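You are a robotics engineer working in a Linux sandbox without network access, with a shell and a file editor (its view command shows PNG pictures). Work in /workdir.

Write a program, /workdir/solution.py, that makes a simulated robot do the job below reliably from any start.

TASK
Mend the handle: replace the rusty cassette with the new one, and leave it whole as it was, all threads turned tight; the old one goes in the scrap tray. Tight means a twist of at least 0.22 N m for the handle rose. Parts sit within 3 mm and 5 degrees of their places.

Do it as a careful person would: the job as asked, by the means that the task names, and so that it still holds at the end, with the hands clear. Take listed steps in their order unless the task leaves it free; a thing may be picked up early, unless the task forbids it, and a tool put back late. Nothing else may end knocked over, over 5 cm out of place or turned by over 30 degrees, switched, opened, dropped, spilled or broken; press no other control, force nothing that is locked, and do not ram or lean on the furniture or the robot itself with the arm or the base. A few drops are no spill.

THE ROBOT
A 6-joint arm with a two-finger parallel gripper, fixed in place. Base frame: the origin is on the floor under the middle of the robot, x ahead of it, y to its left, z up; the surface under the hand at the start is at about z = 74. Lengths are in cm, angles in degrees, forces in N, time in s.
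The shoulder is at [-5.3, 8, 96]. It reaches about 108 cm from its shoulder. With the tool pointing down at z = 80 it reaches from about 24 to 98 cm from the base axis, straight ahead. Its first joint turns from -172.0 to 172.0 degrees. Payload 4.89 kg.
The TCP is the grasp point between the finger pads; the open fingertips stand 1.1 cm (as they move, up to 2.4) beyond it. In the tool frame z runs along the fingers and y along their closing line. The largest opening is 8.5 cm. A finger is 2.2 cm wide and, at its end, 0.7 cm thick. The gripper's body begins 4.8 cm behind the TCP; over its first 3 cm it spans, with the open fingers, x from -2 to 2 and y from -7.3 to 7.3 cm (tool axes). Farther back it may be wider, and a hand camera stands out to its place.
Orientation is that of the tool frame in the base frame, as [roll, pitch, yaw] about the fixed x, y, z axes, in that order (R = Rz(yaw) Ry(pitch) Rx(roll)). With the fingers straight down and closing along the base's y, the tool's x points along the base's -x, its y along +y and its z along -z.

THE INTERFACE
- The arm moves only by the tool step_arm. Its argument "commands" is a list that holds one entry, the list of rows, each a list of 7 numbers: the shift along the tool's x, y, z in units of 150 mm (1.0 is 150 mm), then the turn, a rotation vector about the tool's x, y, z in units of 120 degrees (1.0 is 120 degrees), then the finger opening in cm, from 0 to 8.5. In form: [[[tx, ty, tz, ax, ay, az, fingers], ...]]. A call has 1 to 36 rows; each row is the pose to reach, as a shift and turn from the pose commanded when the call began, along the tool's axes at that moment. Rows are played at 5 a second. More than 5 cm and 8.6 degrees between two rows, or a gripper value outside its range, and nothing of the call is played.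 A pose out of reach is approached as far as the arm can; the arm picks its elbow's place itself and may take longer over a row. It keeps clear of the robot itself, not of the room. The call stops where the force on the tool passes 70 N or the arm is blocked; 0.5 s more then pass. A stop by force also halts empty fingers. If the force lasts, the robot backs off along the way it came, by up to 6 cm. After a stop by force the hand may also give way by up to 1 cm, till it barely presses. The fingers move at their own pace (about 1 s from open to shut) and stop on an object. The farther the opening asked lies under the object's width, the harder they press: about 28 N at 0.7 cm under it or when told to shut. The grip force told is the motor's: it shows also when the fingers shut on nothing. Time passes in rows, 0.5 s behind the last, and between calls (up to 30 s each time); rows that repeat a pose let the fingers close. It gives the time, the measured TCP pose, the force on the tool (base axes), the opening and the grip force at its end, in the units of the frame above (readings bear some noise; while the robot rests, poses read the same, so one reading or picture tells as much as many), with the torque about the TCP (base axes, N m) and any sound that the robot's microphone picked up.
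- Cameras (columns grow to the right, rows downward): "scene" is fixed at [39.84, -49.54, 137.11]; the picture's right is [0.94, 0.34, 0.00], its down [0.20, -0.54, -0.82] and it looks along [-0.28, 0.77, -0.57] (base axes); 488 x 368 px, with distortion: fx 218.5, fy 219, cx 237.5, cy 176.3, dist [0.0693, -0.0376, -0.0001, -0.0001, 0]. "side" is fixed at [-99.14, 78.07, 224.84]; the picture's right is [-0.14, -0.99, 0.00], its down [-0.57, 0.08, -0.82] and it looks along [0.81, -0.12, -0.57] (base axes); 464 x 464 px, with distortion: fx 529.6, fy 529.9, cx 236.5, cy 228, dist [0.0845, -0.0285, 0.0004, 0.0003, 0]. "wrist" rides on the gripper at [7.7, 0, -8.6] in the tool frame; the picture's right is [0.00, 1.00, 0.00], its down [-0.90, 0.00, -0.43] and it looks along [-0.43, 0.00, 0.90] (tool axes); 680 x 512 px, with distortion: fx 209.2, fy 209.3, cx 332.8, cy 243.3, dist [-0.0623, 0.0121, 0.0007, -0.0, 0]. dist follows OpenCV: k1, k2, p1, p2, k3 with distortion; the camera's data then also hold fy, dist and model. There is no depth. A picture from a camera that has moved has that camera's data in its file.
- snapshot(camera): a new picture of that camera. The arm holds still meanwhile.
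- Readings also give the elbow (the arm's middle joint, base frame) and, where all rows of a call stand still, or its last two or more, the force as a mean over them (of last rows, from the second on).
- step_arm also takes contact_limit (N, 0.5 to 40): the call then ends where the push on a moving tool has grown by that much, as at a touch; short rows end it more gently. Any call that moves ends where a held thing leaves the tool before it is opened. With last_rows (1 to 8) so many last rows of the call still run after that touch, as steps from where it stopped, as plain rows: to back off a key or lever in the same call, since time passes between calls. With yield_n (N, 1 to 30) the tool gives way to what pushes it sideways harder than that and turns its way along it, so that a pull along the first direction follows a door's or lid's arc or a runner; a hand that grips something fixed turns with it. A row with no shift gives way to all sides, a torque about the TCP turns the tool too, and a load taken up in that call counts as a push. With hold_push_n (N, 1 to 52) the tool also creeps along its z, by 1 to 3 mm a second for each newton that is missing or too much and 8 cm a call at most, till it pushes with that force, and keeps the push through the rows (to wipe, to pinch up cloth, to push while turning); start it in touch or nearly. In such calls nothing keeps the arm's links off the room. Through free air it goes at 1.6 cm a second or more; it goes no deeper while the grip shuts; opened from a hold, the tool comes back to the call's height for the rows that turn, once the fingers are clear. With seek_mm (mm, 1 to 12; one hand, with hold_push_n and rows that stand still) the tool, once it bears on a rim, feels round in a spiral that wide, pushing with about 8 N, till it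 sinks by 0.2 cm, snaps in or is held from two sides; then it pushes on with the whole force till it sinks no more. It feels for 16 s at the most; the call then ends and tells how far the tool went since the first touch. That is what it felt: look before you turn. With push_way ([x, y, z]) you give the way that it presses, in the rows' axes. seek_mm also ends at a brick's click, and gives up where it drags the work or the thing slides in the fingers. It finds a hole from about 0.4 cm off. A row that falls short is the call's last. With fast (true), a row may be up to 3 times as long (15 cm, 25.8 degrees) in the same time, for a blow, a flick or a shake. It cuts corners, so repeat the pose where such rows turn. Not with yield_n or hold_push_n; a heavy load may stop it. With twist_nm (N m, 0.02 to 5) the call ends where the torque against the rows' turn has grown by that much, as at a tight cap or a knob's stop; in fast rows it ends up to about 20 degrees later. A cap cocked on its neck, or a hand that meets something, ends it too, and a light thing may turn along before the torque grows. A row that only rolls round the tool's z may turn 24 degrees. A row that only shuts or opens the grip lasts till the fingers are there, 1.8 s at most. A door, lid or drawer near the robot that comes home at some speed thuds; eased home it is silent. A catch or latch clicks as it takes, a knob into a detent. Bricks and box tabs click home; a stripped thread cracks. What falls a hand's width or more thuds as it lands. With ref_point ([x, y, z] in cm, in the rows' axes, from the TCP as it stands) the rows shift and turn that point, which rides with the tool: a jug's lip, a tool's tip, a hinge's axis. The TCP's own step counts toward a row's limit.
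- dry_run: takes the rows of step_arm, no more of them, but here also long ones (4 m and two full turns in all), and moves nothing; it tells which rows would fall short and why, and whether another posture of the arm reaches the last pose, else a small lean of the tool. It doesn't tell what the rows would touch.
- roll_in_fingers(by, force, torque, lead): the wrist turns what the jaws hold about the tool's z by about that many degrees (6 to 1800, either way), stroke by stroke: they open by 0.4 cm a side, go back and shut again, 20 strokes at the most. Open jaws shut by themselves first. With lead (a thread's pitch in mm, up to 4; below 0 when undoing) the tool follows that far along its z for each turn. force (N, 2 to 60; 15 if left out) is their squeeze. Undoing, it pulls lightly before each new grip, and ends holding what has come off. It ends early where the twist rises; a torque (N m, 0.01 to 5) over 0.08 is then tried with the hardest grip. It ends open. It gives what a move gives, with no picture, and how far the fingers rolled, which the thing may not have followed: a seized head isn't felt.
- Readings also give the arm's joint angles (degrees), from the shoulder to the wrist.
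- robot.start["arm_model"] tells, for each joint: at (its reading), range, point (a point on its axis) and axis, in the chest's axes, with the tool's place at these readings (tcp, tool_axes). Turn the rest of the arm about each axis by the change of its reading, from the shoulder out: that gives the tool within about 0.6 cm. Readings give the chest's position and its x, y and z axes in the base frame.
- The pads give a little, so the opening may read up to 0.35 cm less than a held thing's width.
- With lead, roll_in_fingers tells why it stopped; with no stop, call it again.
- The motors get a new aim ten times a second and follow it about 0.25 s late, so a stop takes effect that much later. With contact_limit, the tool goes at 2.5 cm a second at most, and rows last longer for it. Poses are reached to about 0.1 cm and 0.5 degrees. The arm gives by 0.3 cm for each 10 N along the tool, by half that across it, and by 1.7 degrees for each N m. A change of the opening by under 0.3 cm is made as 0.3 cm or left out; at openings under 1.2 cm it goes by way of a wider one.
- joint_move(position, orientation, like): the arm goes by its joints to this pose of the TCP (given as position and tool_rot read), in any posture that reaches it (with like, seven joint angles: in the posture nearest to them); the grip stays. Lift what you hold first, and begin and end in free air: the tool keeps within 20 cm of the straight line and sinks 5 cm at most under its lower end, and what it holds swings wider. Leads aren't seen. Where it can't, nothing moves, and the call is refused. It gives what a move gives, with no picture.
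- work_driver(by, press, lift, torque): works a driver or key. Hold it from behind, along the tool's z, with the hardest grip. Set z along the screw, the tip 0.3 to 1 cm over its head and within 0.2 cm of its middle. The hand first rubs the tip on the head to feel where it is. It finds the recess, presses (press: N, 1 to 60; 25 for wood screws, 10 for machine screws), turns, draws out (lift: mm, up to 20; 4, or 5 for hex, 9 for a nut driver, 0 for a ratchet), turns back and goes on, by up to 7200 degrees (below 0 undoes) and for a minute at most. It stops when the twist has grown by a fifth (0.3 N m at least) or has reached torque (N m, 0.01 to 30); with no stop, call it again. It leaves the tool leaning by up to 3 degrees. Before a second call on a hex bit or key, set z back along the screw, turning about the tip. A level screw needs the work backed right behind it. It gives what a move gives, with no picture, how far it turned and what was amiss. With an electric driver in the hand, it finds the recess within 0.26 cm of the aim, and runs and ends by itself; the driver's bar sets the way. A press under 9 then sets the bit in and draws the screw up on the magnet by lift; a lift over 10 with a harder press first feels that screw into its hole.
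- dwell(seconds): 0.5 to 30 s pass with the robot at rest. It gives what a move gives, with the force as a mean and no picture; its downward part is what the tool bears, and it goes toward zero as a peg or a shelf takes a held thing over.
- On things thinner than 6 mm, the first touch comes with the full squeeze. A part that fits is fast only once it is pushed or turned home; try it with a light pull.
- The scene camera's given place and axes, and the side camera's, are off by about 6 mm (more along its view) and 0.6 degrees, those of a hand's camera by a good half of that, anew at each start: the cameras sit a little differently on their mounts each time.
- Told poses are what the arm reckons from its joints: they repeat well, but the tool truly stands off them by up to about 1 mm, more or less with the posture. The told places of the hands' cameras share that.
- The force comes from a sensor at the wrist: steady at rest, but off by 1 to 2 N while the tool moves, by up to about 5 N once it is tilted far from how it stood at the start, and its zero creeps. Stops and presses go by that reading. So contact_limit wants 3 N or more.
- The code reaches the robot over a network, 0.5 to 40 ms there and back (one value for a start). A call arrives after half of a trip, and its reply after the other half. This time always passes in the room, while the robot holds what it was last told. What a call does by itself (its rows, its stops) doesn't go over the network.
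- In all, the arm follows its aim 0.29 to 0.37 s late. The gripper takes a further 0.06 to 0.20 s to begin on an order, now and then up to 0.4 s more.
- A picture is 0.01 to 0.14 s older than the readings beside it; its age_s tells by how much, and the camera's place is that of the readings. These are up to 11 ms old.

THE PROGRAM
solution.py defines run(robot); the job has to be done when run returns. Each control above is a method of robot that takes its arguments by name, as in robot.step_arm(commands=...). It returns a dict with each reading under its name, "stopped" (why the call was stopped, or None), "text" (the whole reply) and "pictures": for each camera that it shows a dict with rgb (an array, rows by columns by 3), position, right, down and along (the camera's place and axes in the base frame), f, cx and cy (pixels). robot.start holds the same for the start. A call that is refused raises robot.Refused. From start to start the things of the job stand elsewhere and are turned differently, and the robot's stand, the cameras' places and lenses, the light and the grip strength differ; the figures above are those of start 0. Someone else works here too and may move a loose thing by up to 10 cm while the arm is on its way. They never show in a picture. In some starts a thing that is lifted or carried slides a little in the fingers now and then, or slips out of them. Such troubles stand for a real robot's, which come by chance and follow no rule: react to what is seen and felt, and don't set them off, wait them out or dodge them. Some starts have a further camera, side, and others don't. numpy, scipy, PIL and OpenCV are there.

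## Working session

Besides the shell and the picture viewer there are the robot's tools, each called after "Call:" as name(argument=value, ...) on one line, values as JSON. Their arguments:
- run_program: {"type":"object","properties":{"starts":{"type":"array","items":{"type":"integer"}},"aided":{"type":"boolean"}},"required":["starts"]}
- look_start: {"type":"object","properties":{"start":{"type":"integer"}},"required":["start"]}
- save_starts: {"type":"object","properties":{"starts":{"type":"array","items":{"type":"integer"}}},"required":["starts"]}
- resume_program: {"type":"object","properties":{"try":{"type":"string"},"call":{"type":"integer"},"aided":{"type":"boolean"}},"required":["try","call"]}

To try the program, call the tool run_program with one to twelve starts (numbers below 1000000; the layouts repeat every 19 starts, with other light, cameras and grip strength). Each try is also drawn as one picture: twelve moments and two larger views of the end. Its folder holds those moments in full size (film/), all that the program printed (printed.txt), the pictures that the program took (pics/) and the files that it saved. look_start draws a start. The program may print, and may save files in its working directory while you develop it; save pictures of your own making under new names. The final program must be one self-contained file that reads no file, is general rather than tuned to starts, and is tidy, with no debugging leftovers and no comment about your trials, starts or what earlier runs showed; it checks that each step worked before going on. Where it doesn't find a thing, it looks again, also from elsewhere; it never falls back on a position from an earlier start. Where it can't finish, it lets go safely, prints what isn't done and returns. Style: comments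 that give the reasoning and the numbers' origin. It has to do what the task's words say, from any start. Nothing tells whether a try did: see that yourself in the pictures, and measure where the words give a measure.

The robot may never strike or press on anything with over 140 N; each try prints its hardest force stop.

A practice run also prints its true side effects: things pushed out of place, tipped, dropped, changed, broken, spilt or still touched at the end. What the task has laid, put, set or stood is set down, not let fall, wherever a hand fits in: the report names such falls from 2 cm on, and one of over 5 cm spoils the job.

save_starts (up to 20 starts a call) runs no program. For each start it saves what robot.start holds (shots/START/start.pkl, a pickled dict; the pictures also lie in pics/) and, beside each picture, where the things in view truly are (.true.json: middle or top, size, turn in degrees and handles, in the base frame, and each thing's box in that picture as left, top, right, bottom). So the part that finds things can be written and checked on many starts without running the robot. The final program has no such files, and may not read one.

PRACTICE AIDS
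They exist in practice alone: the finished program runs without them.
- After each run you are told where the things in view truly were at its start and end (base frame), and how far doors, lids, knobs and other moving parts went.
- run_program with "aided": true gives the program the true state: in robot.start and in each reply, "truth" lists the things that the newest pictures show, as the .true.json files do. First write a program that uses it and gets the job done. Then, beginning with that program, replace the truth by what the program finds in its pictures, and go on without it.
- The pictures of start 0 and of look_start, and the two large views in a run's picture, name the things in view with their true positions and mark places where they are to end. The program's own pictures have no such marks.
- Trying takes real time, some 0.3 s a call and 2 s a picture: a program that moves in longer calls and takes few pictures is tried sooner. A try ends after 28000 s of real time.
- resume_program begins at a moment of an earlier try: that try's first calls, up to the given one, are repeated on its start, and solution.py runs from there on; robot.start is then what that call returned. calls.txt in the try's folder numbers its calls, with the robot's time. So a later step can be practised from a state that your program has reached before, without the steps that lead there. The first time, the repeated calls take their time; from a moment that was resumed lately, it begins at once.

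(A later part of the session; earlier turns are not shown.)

```bash
cd /workdir && ls && wc -l src/*.py && cat build.sh
```

```text
build.sh
dev.py
ed.py
lib0.py
main0.py
mock.py
pics
runs
shots
solution.py
src
start0
t1.py
t10.py
t11.py
t12.py
t13.py
t2.py
t3.py
t4.py
t5.py
t6.py
t7.py
t8.py
t9.py
v
viewlib.py
   46 src/a_base.py
   71 src/aided.py
  116 src/aided2.py
  130 src/b_view.py
   56 src/c_door.py
  174 src/d_shapes.py
  122 src/e_bench.py
  105 src/f_arm.py
  298 src/g_eye.py
  387 src/h_job.py
   65 src/motion.py
   15 src/t_lift.py
   19 src/y_drops.py
   32 src/y_toss.py
   65 src/z_debug.py
 1701 total
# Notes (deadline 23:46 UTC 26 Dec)
Door frame: origin spindle, x along lever. Door top z=78.4 (table 74), x -6..14, y +-6. Robot at door (36..56,-56..-76). Leaflet front edge y>=14..23, 26.5 high. Lever rest out of reach.
Stack: backplate r2.2 78.4-78.8; cassette r1.9 78.8-79.6 (square hole ~0.85); bush flange r1.85 79.6-79.8, sleeve r0.9 to 80.8; rose r2.6 78.5-80.1 hole r~.95; lever neck 80.8-85.2, r0.95, length 13.4, 1.7 N. Spindle 0.8 sq, top z 82.9, chamfer .4.
Fingertip beyond TCP: 2.41 @2.6 open, 2.25 @3.8, 2.03 @5.25, 1.1 @8.5.
Lever: pops at 10 N ('heard: pop'), snaps at ~28 N ('heard: snap'); parks stable crosswise on door with neck hanging (rolls 11 deg).
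Rose: pitch 1 mm, ~3.2 turns, rests at +0.3 when free. roll_in_fingers(by>0, lead=1, torque=.45) tightens; pads slip at ~.75 without stripping. Torque readings chatter.
Cassette: 15 N straight push seats it from +-0.2 cm, +-6 deg. Arm sticks +-0.1 cm in small moves; better after >=1 cm approach.
Troubles: new cassette moved 6 cm on approach; slides in fingers; slip-outs (random, not reproduced in replay); cassette can land flipped (underside plain brass).
j6 = j1 - heading (heading = camera->fingers direction). Arm axis at (6,0); worst rose r=90.4 (TCP z<=90.8 with tool down).
#!/bin/sh
# build.sh [extra practice files]: concatenates the modules into solution.py
cd /workdir; cat src/[a-h]_*.py "$@" > solution.py; python -c "import solution"
```

```bash
cd /workdir && cat src/a_base.py src/b_view.py
```

```text
import cv2
import numpy as np
from scipy.optimize import least_squares
from scipy.spatial.transform import Rotation

UP = np.array([0.0, 0.0, 1.0])
DOWN = np.diag([-1.0, 1.0, -1.0])       # the tool's axes with the fingers down, at heading 0
RANDOM = np.random.default_rng(0)
LIKELY, SURE = 0.3, 0.45                # agreement with the pictures: clutter gives up to 0.4, a part 0.4 to 0.9


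class Dropped(Exception):
    """The part is not where it was thought to be, or has left the fingers."""


class Failed(Exception):
    """The job cannot go on."""


def vec(*values):
    return np.array(values, float)


def unit(v):
    return v / np.maximum(np.linalg.norm(v, axis=-1, keepdims=True), 1e-9)


def rot(axes, degrees):
    return Rotation.from_euler(axes, degrees, degrees=True).as_matrix()


def turn(rotvec):
    return Rotation.from_rotvec(rotvec, degrees=True).as_matrix()


def wrap(angle, period=360.0):
    return (angle + period / 2) % period - period / 2


def bearing(v):
    return np.degrees(np.arctan2(v[..., 1], v[..., 0]))


def fingertip(opening):
    """How far the fingertips stand beyond the TCP; they swing on an arc (felt on the table)."""
    return np.interp(opening, [0, 2.6, 3.8, 5.25, 7.0, 8.5], [2.45, 2.41, 2.25, 2.03, 1.6, 1.1])


def blur(image, sigma):
    return cv2.GaussianBlur(image, (0, 0), sigma)


def gripper_blocks(opening):
    """The gripper as blocks of eight corners (tool axes): pad, knuckle and link a side, and the body."""
    half, tip = opening / 2, fingertip(opening)

    def block(*ends):
        return np.array([[sign * x, y, z] for x, y0, y1, z in ends for y in (y0, y1) for sign in (-1, 1)])

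    finger = [block((1.1, half, half + 0.75, tip), (1.1, half, half + 1.2, tip - 3.8)),
              block((1.35, half + 0.6, half + 1.4, tip - 2.0), (1.35, half + 0.2, half + 3.3, tip - 5.0)),
              block((1.9, half + 0.2, half + 3.3, tip - 4.5), (1.9, 0.5, 7.3, -7.5))]
    body = block((2.0, -2.5, 2.5, -4.8), (3.0, -3.8, 3.8, -8.0))
    return finger + [corners * (1, -1, 1) for corners in finger] + [body]


class View:
    """A picture with its camera; `hand` is (TCP, tool axes, opening) for the wrist camera."""

    def __init__(self, picture, hand=None, mount=np.zeros(6)):
        self.picture, self.maps, self.bench = picture, {}, None
        self.rgb = blur(picture["rgb"].astype(np.float32), 0.7)
        self.remount(mount)
        self.clear = np.pad(np.ones(np.subtract(self.rgb.shape[:2], 6), np.float32), 3)
        if hand is not None:
            tcp, axes, opening = hand
            for block in gripper_blocks(opening):
                outline = cv2.convexHull(np.round(self.project(tcp + block @ axes.T)).astype(np.int32))
                cv2.fillConvexPoly(self.clear, outline, 0)
            self.clear = cv2.erode(self.clear, np.ones((5, 5)))

    def remount(self, mount):
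        """Correct the told camera pose by a shift (cm) and a turn (degrees) in its own axes."""
        axes = np.array([self.picture[k] for k in ("right", "down", "along")]).T
        self.position = self.picture["position"] + axes @ mount[:3]
        self.axes = axes @ turn(mount[3:])

    def project(self, points):
        local = (points - self.position.astype(points.dtype)) @ self.axes.astype(points.dtype)
        depth = np.maximum(local[..., 2], 1e-3)
        # The lens polynomial folds back far outside the picture, so the angle is capped.
        x, y = (np.clip(local[..., k] / depth, -2.5, 2.5) for k in (0, 1))
        pic = self.picture
        k1, k2, p1, p2, k3 = map(float, pic.get("dist", np.zeros(5)))
        r2 = x * x + y * y
        gain = 1 + r2 * (k1 + r2 * (k2 + r2 * k3))
        u = x * gain + 2 * p1 * x * y + p2 * (r2 + 2 * x * x)
        v = y * gain + 2 * p2 * x * y + p1 * (r2 + 2 * y * y)
        return np.stack([pic["f"] * u + pic["cx"], pic.get("fy", pic["f"]) * v + pic["cy"]], -1)

    def sees(self, points):
        """Which points lie in the picture and not behind the gripper."""
        return (self.sample(self.project(points), self.clear) > 0.9) & ((points - self.position) @ self.axes[:, 2] > 1)

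    def not_under_door(self, points):
        """Which points are not hidden by the door's top, once that has been measured."""
        if self.bench is None:
            return True
        middle, axes = self.bench.at(4, 0, 0), self.bench.axes
        local, eye = (points - middle.astype(np.float32)) @ axes.astype(np.float32), (self.position - middle) @ axes
        share = eye[2] / np.maximum(eye[2] - local[..., 2], 1)
        x, y = (eye[k] + share * (local[..., k] - eye[k]) for k in (0, 1))
        return (local[..., 2] > -0.8) | (np.abs(x) > 10) | (np.abs(y) > 6)

    def behind(self, points, balls, radius):
        """Which points are hidden by any of these balls."""
        rays, centres = unit(points - self.position), balls - self.position
        return ((centres ** 2).sum(-1) - (rays @ centres.T) ** 2 < radius ** 2).any(-1)

    def sample(self, pixels, image=None):
        image = self.rgb if image is None else image
        flat = pixels.reshape(-1, 2).astype(np.float32)
        count = len(flat)
        flat = np.resize(flat, (-(-count // 1000), 1000, 2))    # remap takes under 32768 a side
        values = cv2.remap(image, flat, None, cv2.INTER_LINEAR, borderMode=cv2.BORDER_REPLICATE)
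        return values.reshape(-1, *image.shape[2:])[:count].reshape(pixels.shape[:-1] + image.shape[2:])

    def colours(self, points):
        return self.sample(self.project(points))


def level_grid(centre, half, step, z):
    """Points of a level square, rows along y."""
    ticks = np.arange(-half, half + step / 2, step)
    x, y = np.meshgrid(centre[0] + ticks, centre[1] + ticks)
    return np.stack([x, y, np.full_like(x, z)], -1)


def is_green(rgb):
    return rgb[..., 1] > 1.06 * np.maximum(rgb[..., 0], 0.97 * rgb[..., 2]) + 2


def is_white(rgb):
    return (rgb.min(-1) > 0.72 * rgb.max(-1)) & (rgb.mean(-1) > 130) & ~is_green(rgb)


def door_candidates(views, centre, half, step):
    """Likely places (score, x, y, yaw modulo 180) of a white 20 x 12 cm top on a green table."""
    points = level_grid(centre, half, step, 78.4)
    white, green, seen = (np.zeros(points.shape[:2], np.float32) for _ in range(3))
    for view in views:
        # A view counts by how sharply it shows the spot.
        sight = points - view.position
        weight = view.sees(points) * view.picture["f"] * np.abs(sight[..., 2]) ** 0.5 / (sight ** 2).sum(-1) ** 0.75
        rgb = view.colours(points)
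        white += weight * is_white(rgb)
        green += weight * is_green(rgb)
        seen += weight
    white, green = white / (seen + 0.05), green / (seen + 0.05)

    def mean(image, zone):
        return cv2.filter2D(image, -1, (zone / zone.sum()).astype(np.float32))

    yaws, scores = np.arange(0, 180, 5), []
    for yaw in yaws:
        local = np.abs(level_grid((0, 0), 20, step, 0) @ rot("z", yaw))
        outside = np.maximum(local[..., 0] - 10, local[..., 1] - 6)
        contrast = mean(white, outside < 0) - mean(white, (outside > 0) & (outside < 2.5))
        scores.append(contrast * np.minimum(1, mean(green, (outside > 2) & (outside < 7)) / 0.6))
    scores = np.array(scores)
    best, found = scores.max(0), []
    while len(found) < 3:
        row, col = np.unravel_index(best.argmax(), best.shape)
        found.append((best[row, col], *points[row, col, :2], yaws[scores[:, row, col].argmax()]))
        best[np.linalg.norm(points - points[row, col], axis=-1) < 15] = -1
    return found
```

```bash
cd /workdir && cat src/c_door.py src/d_shapes.py
```

```text
def door_rim():
    """Points and tangents round the door's top, in the door's axes from its middle."""
    corners = np.array([[-10, -6, 0], [10, -6, 0], [10, 6, 0], [-10, 6, 0]], float)
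    sides = np.roll(corners, -1, 0) - corners
    shares = np.linspace(0.04, 0.96, 40)[:, None, None]
    return (corners + shares * sides).reshape(-1, 3), np.tile(unit(sides), (len(shares), 1))


def fit_door(views, door, calibrate, height_spread=1e-3):
    """Fit the middle of the door's top (x, y, z, yaw) to its edges, and if asked the camera's mount too.

    Returns door, mount and the share of the rim in view that lies on an edge.
    """
    rim, tangents = door_rim()
    # The lever hides some of the rim, whichever way it points.
    lever = np.array([[x, 0, 5.85] for x in np.arange(-8.5, 9, 0.5)] + [[x, 0, z] for x in (-4, 4) for z in range(1, 6)])
    # The last unknown is how many pixels the bright top bleeds outward.
    prior = guess = np.concatenate([door, np.zeros(7)])
    spread = vec(50, 50, height_spread, 90, 0.3, 0.3, 0.6, 0.4, 0.4, 0.4, 0.5)
    if not calibrate:
        spread[4:] = 1e-3

    def on_door(x, points):
        return x[:3] + points @ rot("z", x[3]).T

    def pixels(view, x, points):
        view.remount(x[4:10])
        return view.project(on_door(x, points))

    for reach in (14, 8, 4, 2.5, 2.5):
        offsets, matches = np.arange(-reach, reach + 0.1, 0.5), []
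        for view in views:
            at, points = pixels(view, guess, rim), on_door(guess, rim)
            seen = view.sees(points) & ~view.behind(points, on_door(guess, lever), 1.5)
            outward = unit(pixels(view, guess, rim + 0.1 * tangents) - at)[:, ::-1] * (-1, 1)
            profile = view.sample(at[:, None] + offsets[:, None] * outward[:, None]).min(-1)
            # The weakest colour falls alike toward the brown sides and toward the green table.
            fall = profile[:, :-2] - profile[:, 2:]
            weights = np.maximum(fall - 0.5 * fall.max(1)[:, None], 0) + 1e-9
            weights *= np.abs(np.arange(fall.shape[1]) - fall.argmax(1)[:, None]) <= 3
            edges = at + (weights @ offsets[1:-1] / weights.sum(1))[:, None] * outward
            matches.append((view, edges, outward, seen & (fall.max(1) > 12), seen))

        def misses(x):
            return np.concatenate([((pixels(view, x, rim) - edges) * outward).sum(1)[sharp] + x[10]
                                   for view, edges, outward, sharp, _ in matches])

        def residuals(x):
            miss = misses(x)
            return np.concatenate([miss / (1 + (7 * miss / reach) ** 2) ** 0.4, 0.5 * (x - prior) / spread])

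        guess = least_squares(residuals, guess, x_scale="jac", max_nfev=25).x
    share = (np.abs(misses(guess)) < 1).sum() / max(sum(match[4].sum() for match in matches), 80)
    return guess[:4], guess[4:10], share


def circle(radius, z, count):
    angles = (np.arange(count) + 0.5) * 2 * np.pi / count
    return np.stack([radius * np.cos(angles), radius * np.sin(angles), np.full(count, z)], -1)


def rim(radius, z, face, outer=True):
    """Edge samples (point, tangent, the two faces that meet there, bulge) of a circle about z."""
    count = int(8 + 8 * radius)
    out, up = circle(1, 0, count), np.tile(face * UP, (count, 1))
    return circle(radius, z, count), np.cross(UP, out), up, out if outer else up, np.zeros(count)


def flanks(start, end, radius, count):
    """Edge samples of a cylinder's outline: points of its axis, moved across the line of sight."""
    points = np.tile(np.linspace(start, end, count), (2, 1))
    along = np.tile(unit(np.subtract(end, start, dtype=float)), (2 * count, 1))
    return points, along, 0 * along, 0 * along, np.repeat([radius, -radius], count)


def ball(centre, radius, outward, facing):
    """Edge samples of a ball's outline in these directions, as seen from the side that `facing` names."""
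    faces = np.tile(vec(*facing), (len(outward), 1))
    return np.tile(centre, (len(outward), 1)), np.cross(faces, outward), faces, faces, np.full(len(outward), radius)


def square(half, z):
    """Edge samples of a square hole in a top face."""
    sides = np.repeat([rot("z", 90 * k) for k in range(4)], 4, 0)
    points = np.einsum("nij,nj->ni", sides, [[half, s * half, z] for s in (-0.6, -0.2, 0.2, 0.6)] * 4)
    return points, sides[:, :, 1], sides[:, :, 2], sides[:, :, 2], np.zeros(16)


def walls(half_x, half_y, z, side):
    """Edge samples of a level rectangle whose sides show from outside (side 1) or from inside (-1)."""
    out = np.repeat([rot("z", 90 * k)[:, 0] for k in range(4)], 6, 0)
    along = np.cross(UP, out)
    points = (out + np.tile(np.linspace(-0.75, 0.75, 6), 4)[:, None] * along) * (half_x, half_y, 0) + z * UP
    return points, along, side * out, side * out, np.zeros(24)


def patch(points, face, sign=1.0):
    """Colour samples (point, face, whether the part's colour is due there)."""
    return points, np.tile(face * UP, (len(points), 1)), np.full(len(points), sign)


def brass(r, g, b):
    return (b < 0.56 * g) & (g > 0.55 * r) & (r > 0.9 * g)


def rust(r, g, b):
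    return (g < 0.88 * r) & (g > 0.42 * r) & (b > 0.62 * g) & (g < 0.45)


def black(r, g, b):
    return (np.abs(r - g) < 0.03 + 0.1 * g) & (np.abs(b - g) < 0.03 + 0.15 * g) & (g < 0.5)


def red(r, g, b):
    return (r > 1.9 * g) & (r > 1.9 * b) & (r > 0.2)


def chrome(r, g, b):
    return (g < 1.1 * r) & (b > 0.72 * r) & (g > 0.25)


class Shape:
    """A part in its own axes (z up as it sits on the spindle): its edges, colours and hull."""

    def __init__(self, colour, edges, patches, rings):
        self.colour, self.rings, self.hull = colour, rings, np.concatenate(rings)
        self.edges = [np.concatenate(column).astype(np.float32) for column in zip(*edges)]
        self.patches = [np.concatenate(column).astype(np.float32) for column in zip(*patches)]


# Sizes in cm, measured in rectified hand-camera pictures and by gripping. A round part's origin
# is its middle; the lever's lies in the bar, 5 cm from the neck; the tray's is under its middle.
DISC_RIMS = [rim(1.9, 0.4, 1), rim(1.9, -0.4, -1)]
DISC_HULL = [circle(radius, z, 16) for radius in (1.9, 1.0) for z in (-0.4, 0.4)]
CASSETTE = Shape(brass, DISC_RIMS + [rim(0.87, 0.4, 1, False)],
                 [patch(circle(1.7, 0.4, 8), 1), patch(circle(0.7, 0.4, 4), 1), patch(circle(1.2, 0.4, 6), 1, -1),
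                  patch(circle(1.7, -0.4, 6), -1), patch(circle(1.2, -0.4, 12), -1)], DISC_HULL)
SQUARE_HOLE = Shape(brass, [square(0.43, 0.4)], [patch(circle(0.7, 0.4, 4), 1)], DISC_HULL)
RUSTY = Shape(rust, DISC_RIMS, [patch(circle(radius, 0.4 * face, 8), face) for radius in (0.8, 1.6) for face in (1, -1)],
              DISC_HULL)
BUSH = Shape(black, [rim(1.83, -0.4, 1), rim(1.83, -0.6, -1), rim(0.88, 0.6, 1, False), rim(0.62, -0.6, -1, False)],
             [patch(circle(1.5, -0.5, 12), 0), patch(circle(0.75, 0.4, 4), 0)],
             [circle(1.85, -0.6, 16), circle(1.85, -0.4, 16), circle(0.9, -0.4, 12), circle(0.9, 0.6, 12)])
ROSE = Shape(chrome, [rim(2.47, 0.8, 1), rim(2.6, -0.8, -1), rim(0.97, 0.8, 1, False), rim(0.97, 0.6, -1, False),
                      rim(2.25, -0.8, -1, False), flanks((0, 0, -0.5), (0, 0, 0.4), 2.6, 2)],
             [patch(circle(1.5, 0.7, 6), 0), patch(circle(2.1, 0.7, 10), 0)],
             [circle(2.6, -0.8, 24), circle(2.5, 0.8, 24), circle(1.4, 0.8, 12)])
ELBOW, ALONG_BAR = vec(-5, 0, 0), rot("y", 90)
NECK_END = rim(0.95, -3.45, -1)
LEVER = Shape(chrome, [flanks((-4.4, 0, 0), (7.2, 0, 0), 0.95, 16), flanks((-5, 0, -0.3), (-5, 0, -3.3), 0.95, 6),
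                       (NECK_END[0] + ELBOW,) + NECK_END[1:], ball(ELBOW, 0.95, circle(1, 0, 16)[5:11], (0, 0, 1)),
                       *(ball(ELBOW, 0.95, circle(1, 0, 16)[4:8, (0, 2, 1)], (0, side, 0)) for side in (1, -1)),
                       [column @ ALONG_BAR.T if column.ndim == 2 else column for column in rim(0.9, 7.4, 1)]],
              [patch(np.linspace((-5, 0, 0), (7, 0, 0), 13), 0), patch(np.linspace((-5, 0, -1), (-5, 0, -3), 3), 0)],
              [circle(0.95, z, 8) + ELBOW for z in (-3.45, -2.3, -1.2, 0)]
              + [circle(0.95, x, 10) @ ALONG_BAR.T for x in np.linspace(-5, 7.4, 11)])
TRAY_RIM = np.array([[-6.5, -5, 3], [6.5, -5, 3], [6.5, 5, 3], [-6.5, 5, 3]])
TRAY = Shape(red, [walls(6.15, 4.65, 0, 1), walls(6.35, 4.85, 3, -1)],     # its walls flare
             [patch(walls(5.8, 4.3, 3, 0)[0], 0)]
             + [(*walls(*outside)[:3:2], np.full(24, -1.0)) for outside in ((6.8, 5.3, 0, 1), (7, 5.5, 3, -1))],
             [TRAY_RIM * (0.95, 0.93, 0), TRAY_RIM])


def evidence(view, colour, white, sigma):
    """Per pixel: edge strength by doubled direction (two channels), colour match, and clear sight."""
    if (colour, sigma) not in view.maps:
        def gradients(image):
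            gx, gy = (cv2.Sobel(image, -1, *order, scale=1 / 8) for order in ((1, 0), (0, 1)))
            return (gx * gx).sum(-1), (gy * gy).sum(-1), (gx * gy).sum(-1)

        # Logarithms let dark edges count. Shadows are soft, so what survives a blur is taken off.
        image = np.log(view.rgb + 30)
        xx, yy, xy = gradients(image)
        sharp = np.sqrt(xx + yy) - np.sqrt(sum(gradients(blur(image, 2.5))[:2]))
        sharp = np.maximum(sharp - np.median(np.abs(sharp)), 0)
        sharp = sharp / (sharp + 0.03) / (xx + yy + 1e-9) * np.hypot(1, sigma)
        match = colour(*np.moveaxis(view.rgb / white, -1, 0)) * 2.0 - 1
        layers = np.stack([sharp * (xx - yy), sharp * 2 * xy, match, np.ones_like(match)], -1)
        view.maps = {(colour, sigma): blur((layers * view.clear[..., None]).astype(np.float32), sigma)}
    return view.maps[colour, sigma]


def agreement(shape, views, white, centres, axes, sigma, stride=1):
    """How well each pose explains the pictures: about 0 for chance, 0.5 to 0.8 for the part itself."""
    points, tangents, face, wall, bulge = (column[::stride] for column in shape.edges)
    spots, spot_faces, due = (column[::stride] for column in shape.patches)
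    centres, back = centres.astype(np.float32), axes.astype(np.float32).transpose(0, 2, 1)
    sums = np.zeros((4, len(centres)))
    for view in views:
        maps = evidence(view, shape.colour, white, sigma)
        eye = ((view.position - centres)[:, None] @ axes).astype(np.float32)    # in the part's axes
        sight = eye - points
        shown = np.maximum((sight * face).sum(-1), (sight * wall).sum(-1)) >= 0
        at = centres[:, None] + (points + bulge[:, None] * unit(np.cross(tangents, sight))) @ back
        shown &= view.not_under_door(at)
        pixels = view.project(at)
        dx, dy = np.moveaxis(unit(view.project(at + 0.2 * tangents @ back) - pixels), -1, 0)
        values = view.sample(pixels, maps)
        across = values[..., 0] * (dy * dy - dx * dx) - values[..., 1] * 2 * dx * dy
        sums[:2] += (shown * across).sum(1), (shown * values[..., 3]).sum(1)
        at = centres[:, None] + spots @ back
        shown = (((eye - spots) * spot_faces).sum(-1) >= 0) & view.not_under_door(at)
        values = view.sample(view.project(at), maps)
        sums[2:] += (shown * due * values[..., 2]).sum(1), (shown * values[..., 3]).sum(1)
    # The added counts keep a pose that is hardly in sight from scoring.
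    return sums[0] / (sums[1] + 0.15 * len(points)) + 0.3 * (sums[2] / (sums[3] + 0.1 * len(spots)) - 1) + 0.1


def climb(score, centres, axes, stages, shifts, turns):
    """Improve many poses side by side by random steps, dropping the worst from stage to stage.

    A stage is (blur in pixels, step in cm, poses kept, rounds). `shifts` scales the step along the
    base's axes, and `turns` gives degrees per cm of step about the part's own.
    """
    brood = 30
    for sigma, step, kept, rounds in stages:
        best = np.argsort(-score(centres, axes, sigma))[:kept]
        centres, axes = centres[best], axes[best]
        for _ in range(rounds):
            size = step * RANDOM.random((len(centres) * brood, 1))
            size[::brood] = 0
            moved = np.repeat(centres, brood, 0) + size * shifts * RANDOM.normal(size=(len(size), 3))
            turned = np.repeat(axes, brood, 0) @ turn(size * turns * RANDOM.normal(size=(len(size), 3)))
            scores = score(moved, turned, sigma).reshape(-1, brood)
            best = scores.argmax(1) + brood * np.arange(len(centres))
            centres, axes = moved[best], turned[best]
    best = scores.max(1).argmax()
    return centres[best], axes[best], scores.max()
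```

```bash
cd /workdir && cat src/e_bench.py src/f_arm.py
```

```text
def tool_axes(heading, pitch=0.0, roll=0.0):
    """Heading runs from the camera to the fingers; a positive pitch raises the camera."""
    return rot("z", heading) @ DOWN @ rot("y", pitch) @ rot("x", roll)


def tilt(axes):
    return np.degrees(np.arccos(np.clip(axes[..., 2, 2], -1, 1)))


def hand_points(opening):
    """Points that fill the gripper and its camera (tool axes), closely enough to catch the spindle."""
    camera = np.array([[x, y, z] for z in (-7.4, -11) for y in (-3, 3) for x in (3, 9.3)])
    shares = np.stack(np.meshgrid(*(np.linspace(0, 1, n) for n in (4, 3, 4))), -1).reshape(-1, 1, 3)
    corners = np.array([[k >> 2, k >> 1 & 1, k & 1] for k in range(8)])
    weights = np.where(corners, shares, 1 - shares).prod(-1)
    return np.concatenate([weights @ block for block in gripper_blocks(opening) + [camera]])


def placed(points, centres, axes):
    """Points of a body at one pose or at many."""
    return centres[..., None, :] + points @ np.swapaxes(axes, -1, -2)


class Part:
    """A loose thing and where it is believed to be."""

    def __init__(self, name, shape, width=0.0, grip=(0, 0, 0), spare=0.0, seat=0.0, top=0.0, park=(0, 0)):
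        self.name, self.shape = name, shape
        self.width, self.grip, self.spare = width, vec(*grip), spare    # grip: the TCP in the part's axes
        self.seat, self.top, self.park = seat, top, park
        self.play = 2.3 if shape is LEVER else 1.3      # how much wider than the part the fingers come down
        self.centre = self.axes = None
        self.state = "lost"     # or "mounted" (known to sit on the spindle), "loose", "held"


class Bench:
    """The work place as a map of heights, for settling guessed poses and keeping the hand clear."""

    HALF, STEP, COARSE = 54, 0.15, 0.6

    def __init__(self, door, robot_base):
        self.origin, self.yaw = door[:3], door[3]
        self.table = self.origin[2] - 4.4
        self.axes = rot("z", self.yaw)
        self.axes[:, 1] *= np.sign((self.origin - robot_base) @ self.axes[:, 1])
        self.front = bearing(self.axes[:, 1])       # the heading with the camera on the robot's side
        self.parts, self.tray = [], Part("scrap tray", TRAY)
        self.cells = level_grid(self.origin, self.HALF, self.COARSE, self.table)
        self.seen, self.bare = (np.zeros(self.cells.shape[:2], bool) for _ in range(2))

    def at(self, x, y, z):
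        """From the spindle's foot: x along the lever, y away from the robot, z up."""
        return self.origin + self.axes @ vec(x, y, z)

    def box(self, x0, x1, y0, y1, top):
        return np.array([self.at(x, y, top) for x in (x0, x1) for y in (y0, y1)])

    def note(self, view):
        """Learn from a view where the table is bare, and blank the door's own edges in it."""
        view.bench, seen = self, view.sees(self.cells)
        self.seen |= seen
        self.bare |= seen & is_green(view.colours(self.cells))
        corners = self.box(-6, 14, -6, 6, 0)[[0, 1, 3, 2]]
        for start, end in zip(corners, np.roll(corners, 1, 0)):
            facing = (view.position - start)[:2] @ ((start + end) / 2 - self.at(4, 0, 0))[:2] > 0
            for sink in (0, 4.4)[:1 + facing]:
                line = view.project(np.linspace(start, end, 20) - sink * UP)
                cv2.polylines(view.clear, [np.int32(np.round(line))], False, 0, 3)

    def pixels(self, points, step):
        return (points[..., :2] - self.origin[:2] + self.HALF) / step

    def lookup(self, chart, points):
        last = len(chart) - 1
        cell = np.clip(self.pixels(points, 2 * self.HALF / last) + 0.5, 0, last).astype(np.int32)
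        return chart[cell[..., 1], cell[..., 0]]

    def strangers(self):
        """Heights of whatever else covers the table, and of what lies beyond its edge."""
        covered = (self.seen & ~self.bare).astype(np.uint8)
        known = [self.box(-10, 18, -10, 10, 0)]
        if self.tray.centre is not None:
            known.append(placed(TRAY_RIM * 1.6, self.tray.centre, self.tray.axes))
        for corners in known:
            cv2.fillConvexPoly(covered, cv2.convexHull(np.int32(self.pixels(corners, self.COARSE))), 0)
        covered = cv2.morphologyEx(covered, cv2.MORPH_OPEN, cv2.getStructuringElement(cv2.MORPH_ELLIPSE, (9, 9)))
        # Their height is unknown; the tallest is the leaflet, which leans back and stands 27 cm.
        return np.minimum(2 * self.COARSE * cv2.distanceTransform(covered, cv2.DIST_L2, 3), 27)

    def ground(self, without=None, margin=0.0, supports=False):
        """A function that gives the height of what stands at or within `margin` of given points.

        With `supports`, only what a part may lie on counts: neither the spindle nor strangers.
        """
        solids = [self.box(-6, 14, -6, 6, 0), self.box(-7.2, -6, -0.8, 0.8, -1.3), self.origin + circle(2.2, 0.4, 24)]
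        for x in (-3, 11):      # the brackets
            solids += [self.box(x - 1, x + 1, -8.2, 8.2, -4.2), self.box(x - 1, x + 1, -6.2, 6.2, -2)]
        if not supports:
            solids.append(self.box(-0.4, 0.4, -0.4, 0.4, 4.5))
        if self.tray.centre is not None and without is not self.tray:
            outer, inner, floor = (placed(TRAY_RIM * scale, self.tray.centre, self.tray.axes)
                                   for scale in ((1, 1, 1), (0.94, 0.92, 1), (1, 1, 0.13)))
            solids += [floor] + [np.array([outer[k - 1], outer[k], inner[k - 1], inner[k]]) for k in range(4)]
        for part in self.parts:
            if part is not without and part.state in ("mounted", "loose"):
                rings = [placed(ring, part.centre, part.axes) for ring in part.shape.rings]
                solids += [np.concatenate(pair) for pair in zip(rings, rings[1:])]
        size = int(2 * self.HALF / self.STEP) + 1
        heights = cv2.resize(self.strangers(), (size, size)) * (not supports) + np.float32(self.table)
        for solid in sorted(solids, key=lambda points: points[:, 2].max()):
            outline = cv2.convexHull(np.round(self.pixels(solid, self.STEP)).astype(np.int32))
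            cv2.fillConvexPoly(heights, outline, float(solid[:, 2].max()))
        reach = 2 * int(round(margin / self.STEP)) + 1
        heights = cv2.dilate(heights, cv2.getStructuringElement(cv2.MORPH_ELLIPSE, (reach, reach)))
        return lambda points: self.lookup(heights, points)


def gap(points, ground):
    """The least height of a set of points over the ground."""
    return (points[..., 2] - ground(points)).min(-1)


class Arm:
    """Moves in base coordinates. Rows count from the commanded pose, so that pose is kept track of."""

    def __init__(self, robot):
        self.robot, self.reading = robot, robot.start
        self.base = vec(*robot.start["chest position"]) + robot.start["arm_model"]["point"][0]
        self.opening, self.held_width, self.heard = 8.5, None, ""
        self.resync()

    @property
    def measured(self):
        return vec(*self.reading["position"]), rot("xyz", self.reading["tool_rot"])

    def resync(self):
        self.tcp, self.axes = self.measured

    def outward(self, tcp):
        """The heading in the middle of the last joint's range; the wrist stands 13.3 cm off the arm's plane."""
        way = tcp - self.base
        return bearing(way) - np.degrees(np.arcsin(13.3 / np.maximum(np.hypot(way[..., 0], way[..., 1]), 14)))

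    def wrist(self, tcp, axes):
        """The places of the last two wrist joints (link lengths from the arm's model)."""
        outer = tcp - 24.2 * axes[..., 2]
        angle = np.radians(self.outward(outer))
        left = np.stack([-np.sin(angle), np.cos(angle), 0 * angle], -1)
        return outer, outer - 10 * unit(np.cross(axes[..., 2], left)) - 13.3 * left

    def reaches(self, tcp, axes):
        """Upper arm and forearm span 81.7 cm; a little is kept back from the stretched posture."""
        return np.linalg.norm(self.wrist(tcp, axes)[1] - self.base, axis=-1) < 81.2

    def angles(self, tcp, axes):
        """Heading, pitch and roll, with the heading unwrapped so that no move crosses the wrist's stop."""
        heading, pitch, roll = Rotation.from_matrix(axes @ DOWN).as_euler("ZYX", degrees=True).T
        middle = self.outward(tcp - 24.2 * axes[..., 2])
        return np.stack([middle + wrap(heading - middle), pitch, -roll], -1)

    def path(self, tcp, axes, step, swing=8.0):
        start, end = self.angles(self.tcp, self.axes), self.angles(tcp, axes)
        count = int(np.ceil(max(np.linalg.norm(tcp - self.tcp) / step, np.abs(end - start).sum() / swing, 0.5)))
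        shares = np.arange(1, count + 1) / count
        return [(self.tcp + share * (tcp - self.tcp), tool_axes(*(start + share * (end - start)))) for share in shares]

    def play(self, poses, **limits):
        """One call through the poses; True if it was stopped."""
        rows = [[*self.axes.T @ (tcp - self.tcp) / 15,
                 *Rotation.from_matrix(self.axes.T @ axes).as_rotvec(degrees=True) / 120, self.opening]
                for tcp, axes in poses]
        self.reading = self.robot.step_arm(commands=[np.array(rows).tolist()], **limits)
        why, text = self.reading["stopped"] or "", self.reading["text"]
        self.heard += " ".join(line for line in text.splitlines() if line.startswith("heard"))
        if "row's line" in why:
            # After a touch the command stays on the line that was being followed.
            way = unit(poses[-1][0] - self.tcp)
            self.tcp = self.tcp + way * ((self.measured[0] - self.tcp) @ way)
        elif why or "out of reach" in text:
            self.resync()
        else:
            self.tcp, self.axes = poses[-1]
        if self.held_width and ("left the tool" in why or self.reading["gripper_width"] < self.held_width - 0.45):
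            self.held_width = None
            raise Dropped
        return bool(why)

    def follow(self, poses, rest=0, **limits):
        """Go through the poses, one a row, then stand for `rest` rows; True if stopped."""
        for k, (place, turned) in enumerate(poses):
            for _ in range(200):    # what is out of reach is drawn in toward the robot
                if self.reaches(place, turned):
                    break
                place = place - 0.2 * unit((place - self.base) * (1, 1, 0))
            poses[k] = place, turned
        poses += poses[-1:] * rest
        # A rotation vector must stay under half a turn within one call.
        turning = np.abs(self.angles(*poses[-1]) - self.angles(self.tcp, self.axes)).sum()
        size = 36 if turning < 170 else min(int(160 * (len(poses) - rest) / turning), 36)
        return any(self.play(poses[k:k + size], **limits) for k in range(0, len(poses), size))

    def move(self, tcp=None, axes=None, step=3.0, swing=8.0, **options):
        """Go straight, `step` cm and `swing` degrees a row; True if stopped."""
        tcp, axes = self.tcp if tcp is None else tcp, self.axes if axes is None else axes
        return self.follow(self.path(tcp, axes, step, swing), **options)

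    def to_height(self, z, **options):
        return self.move(vec(*self.tcp[:2], z), **options)

    def settle(self):
        """In free air the measured pose tells what is commanded; this keeps rounding from adding up."""
        tcp, axes = self.measured
        self.tcp = self.tcp + 0.3 * (tcp - self.tcp)
        self.axes = self.axes @ turn(0.3 * Rotation.from_matrix(self.axes.T @ axes).as_rotvec(degrees=True))

    def grip(self, width):
        """Close with the full squeeze; True if something of that width is held."""
        self.opening = max(width - 1.3, 0)
        self.move(rest=2)
        self.held_width = width if abs(self.reading["gripper_width"] - width) < 0.35 else None
        return self.held_width is not None

    def open(self, opening):
        self.opening, self.held_width = opening, None
        self.move(rest=1)
```

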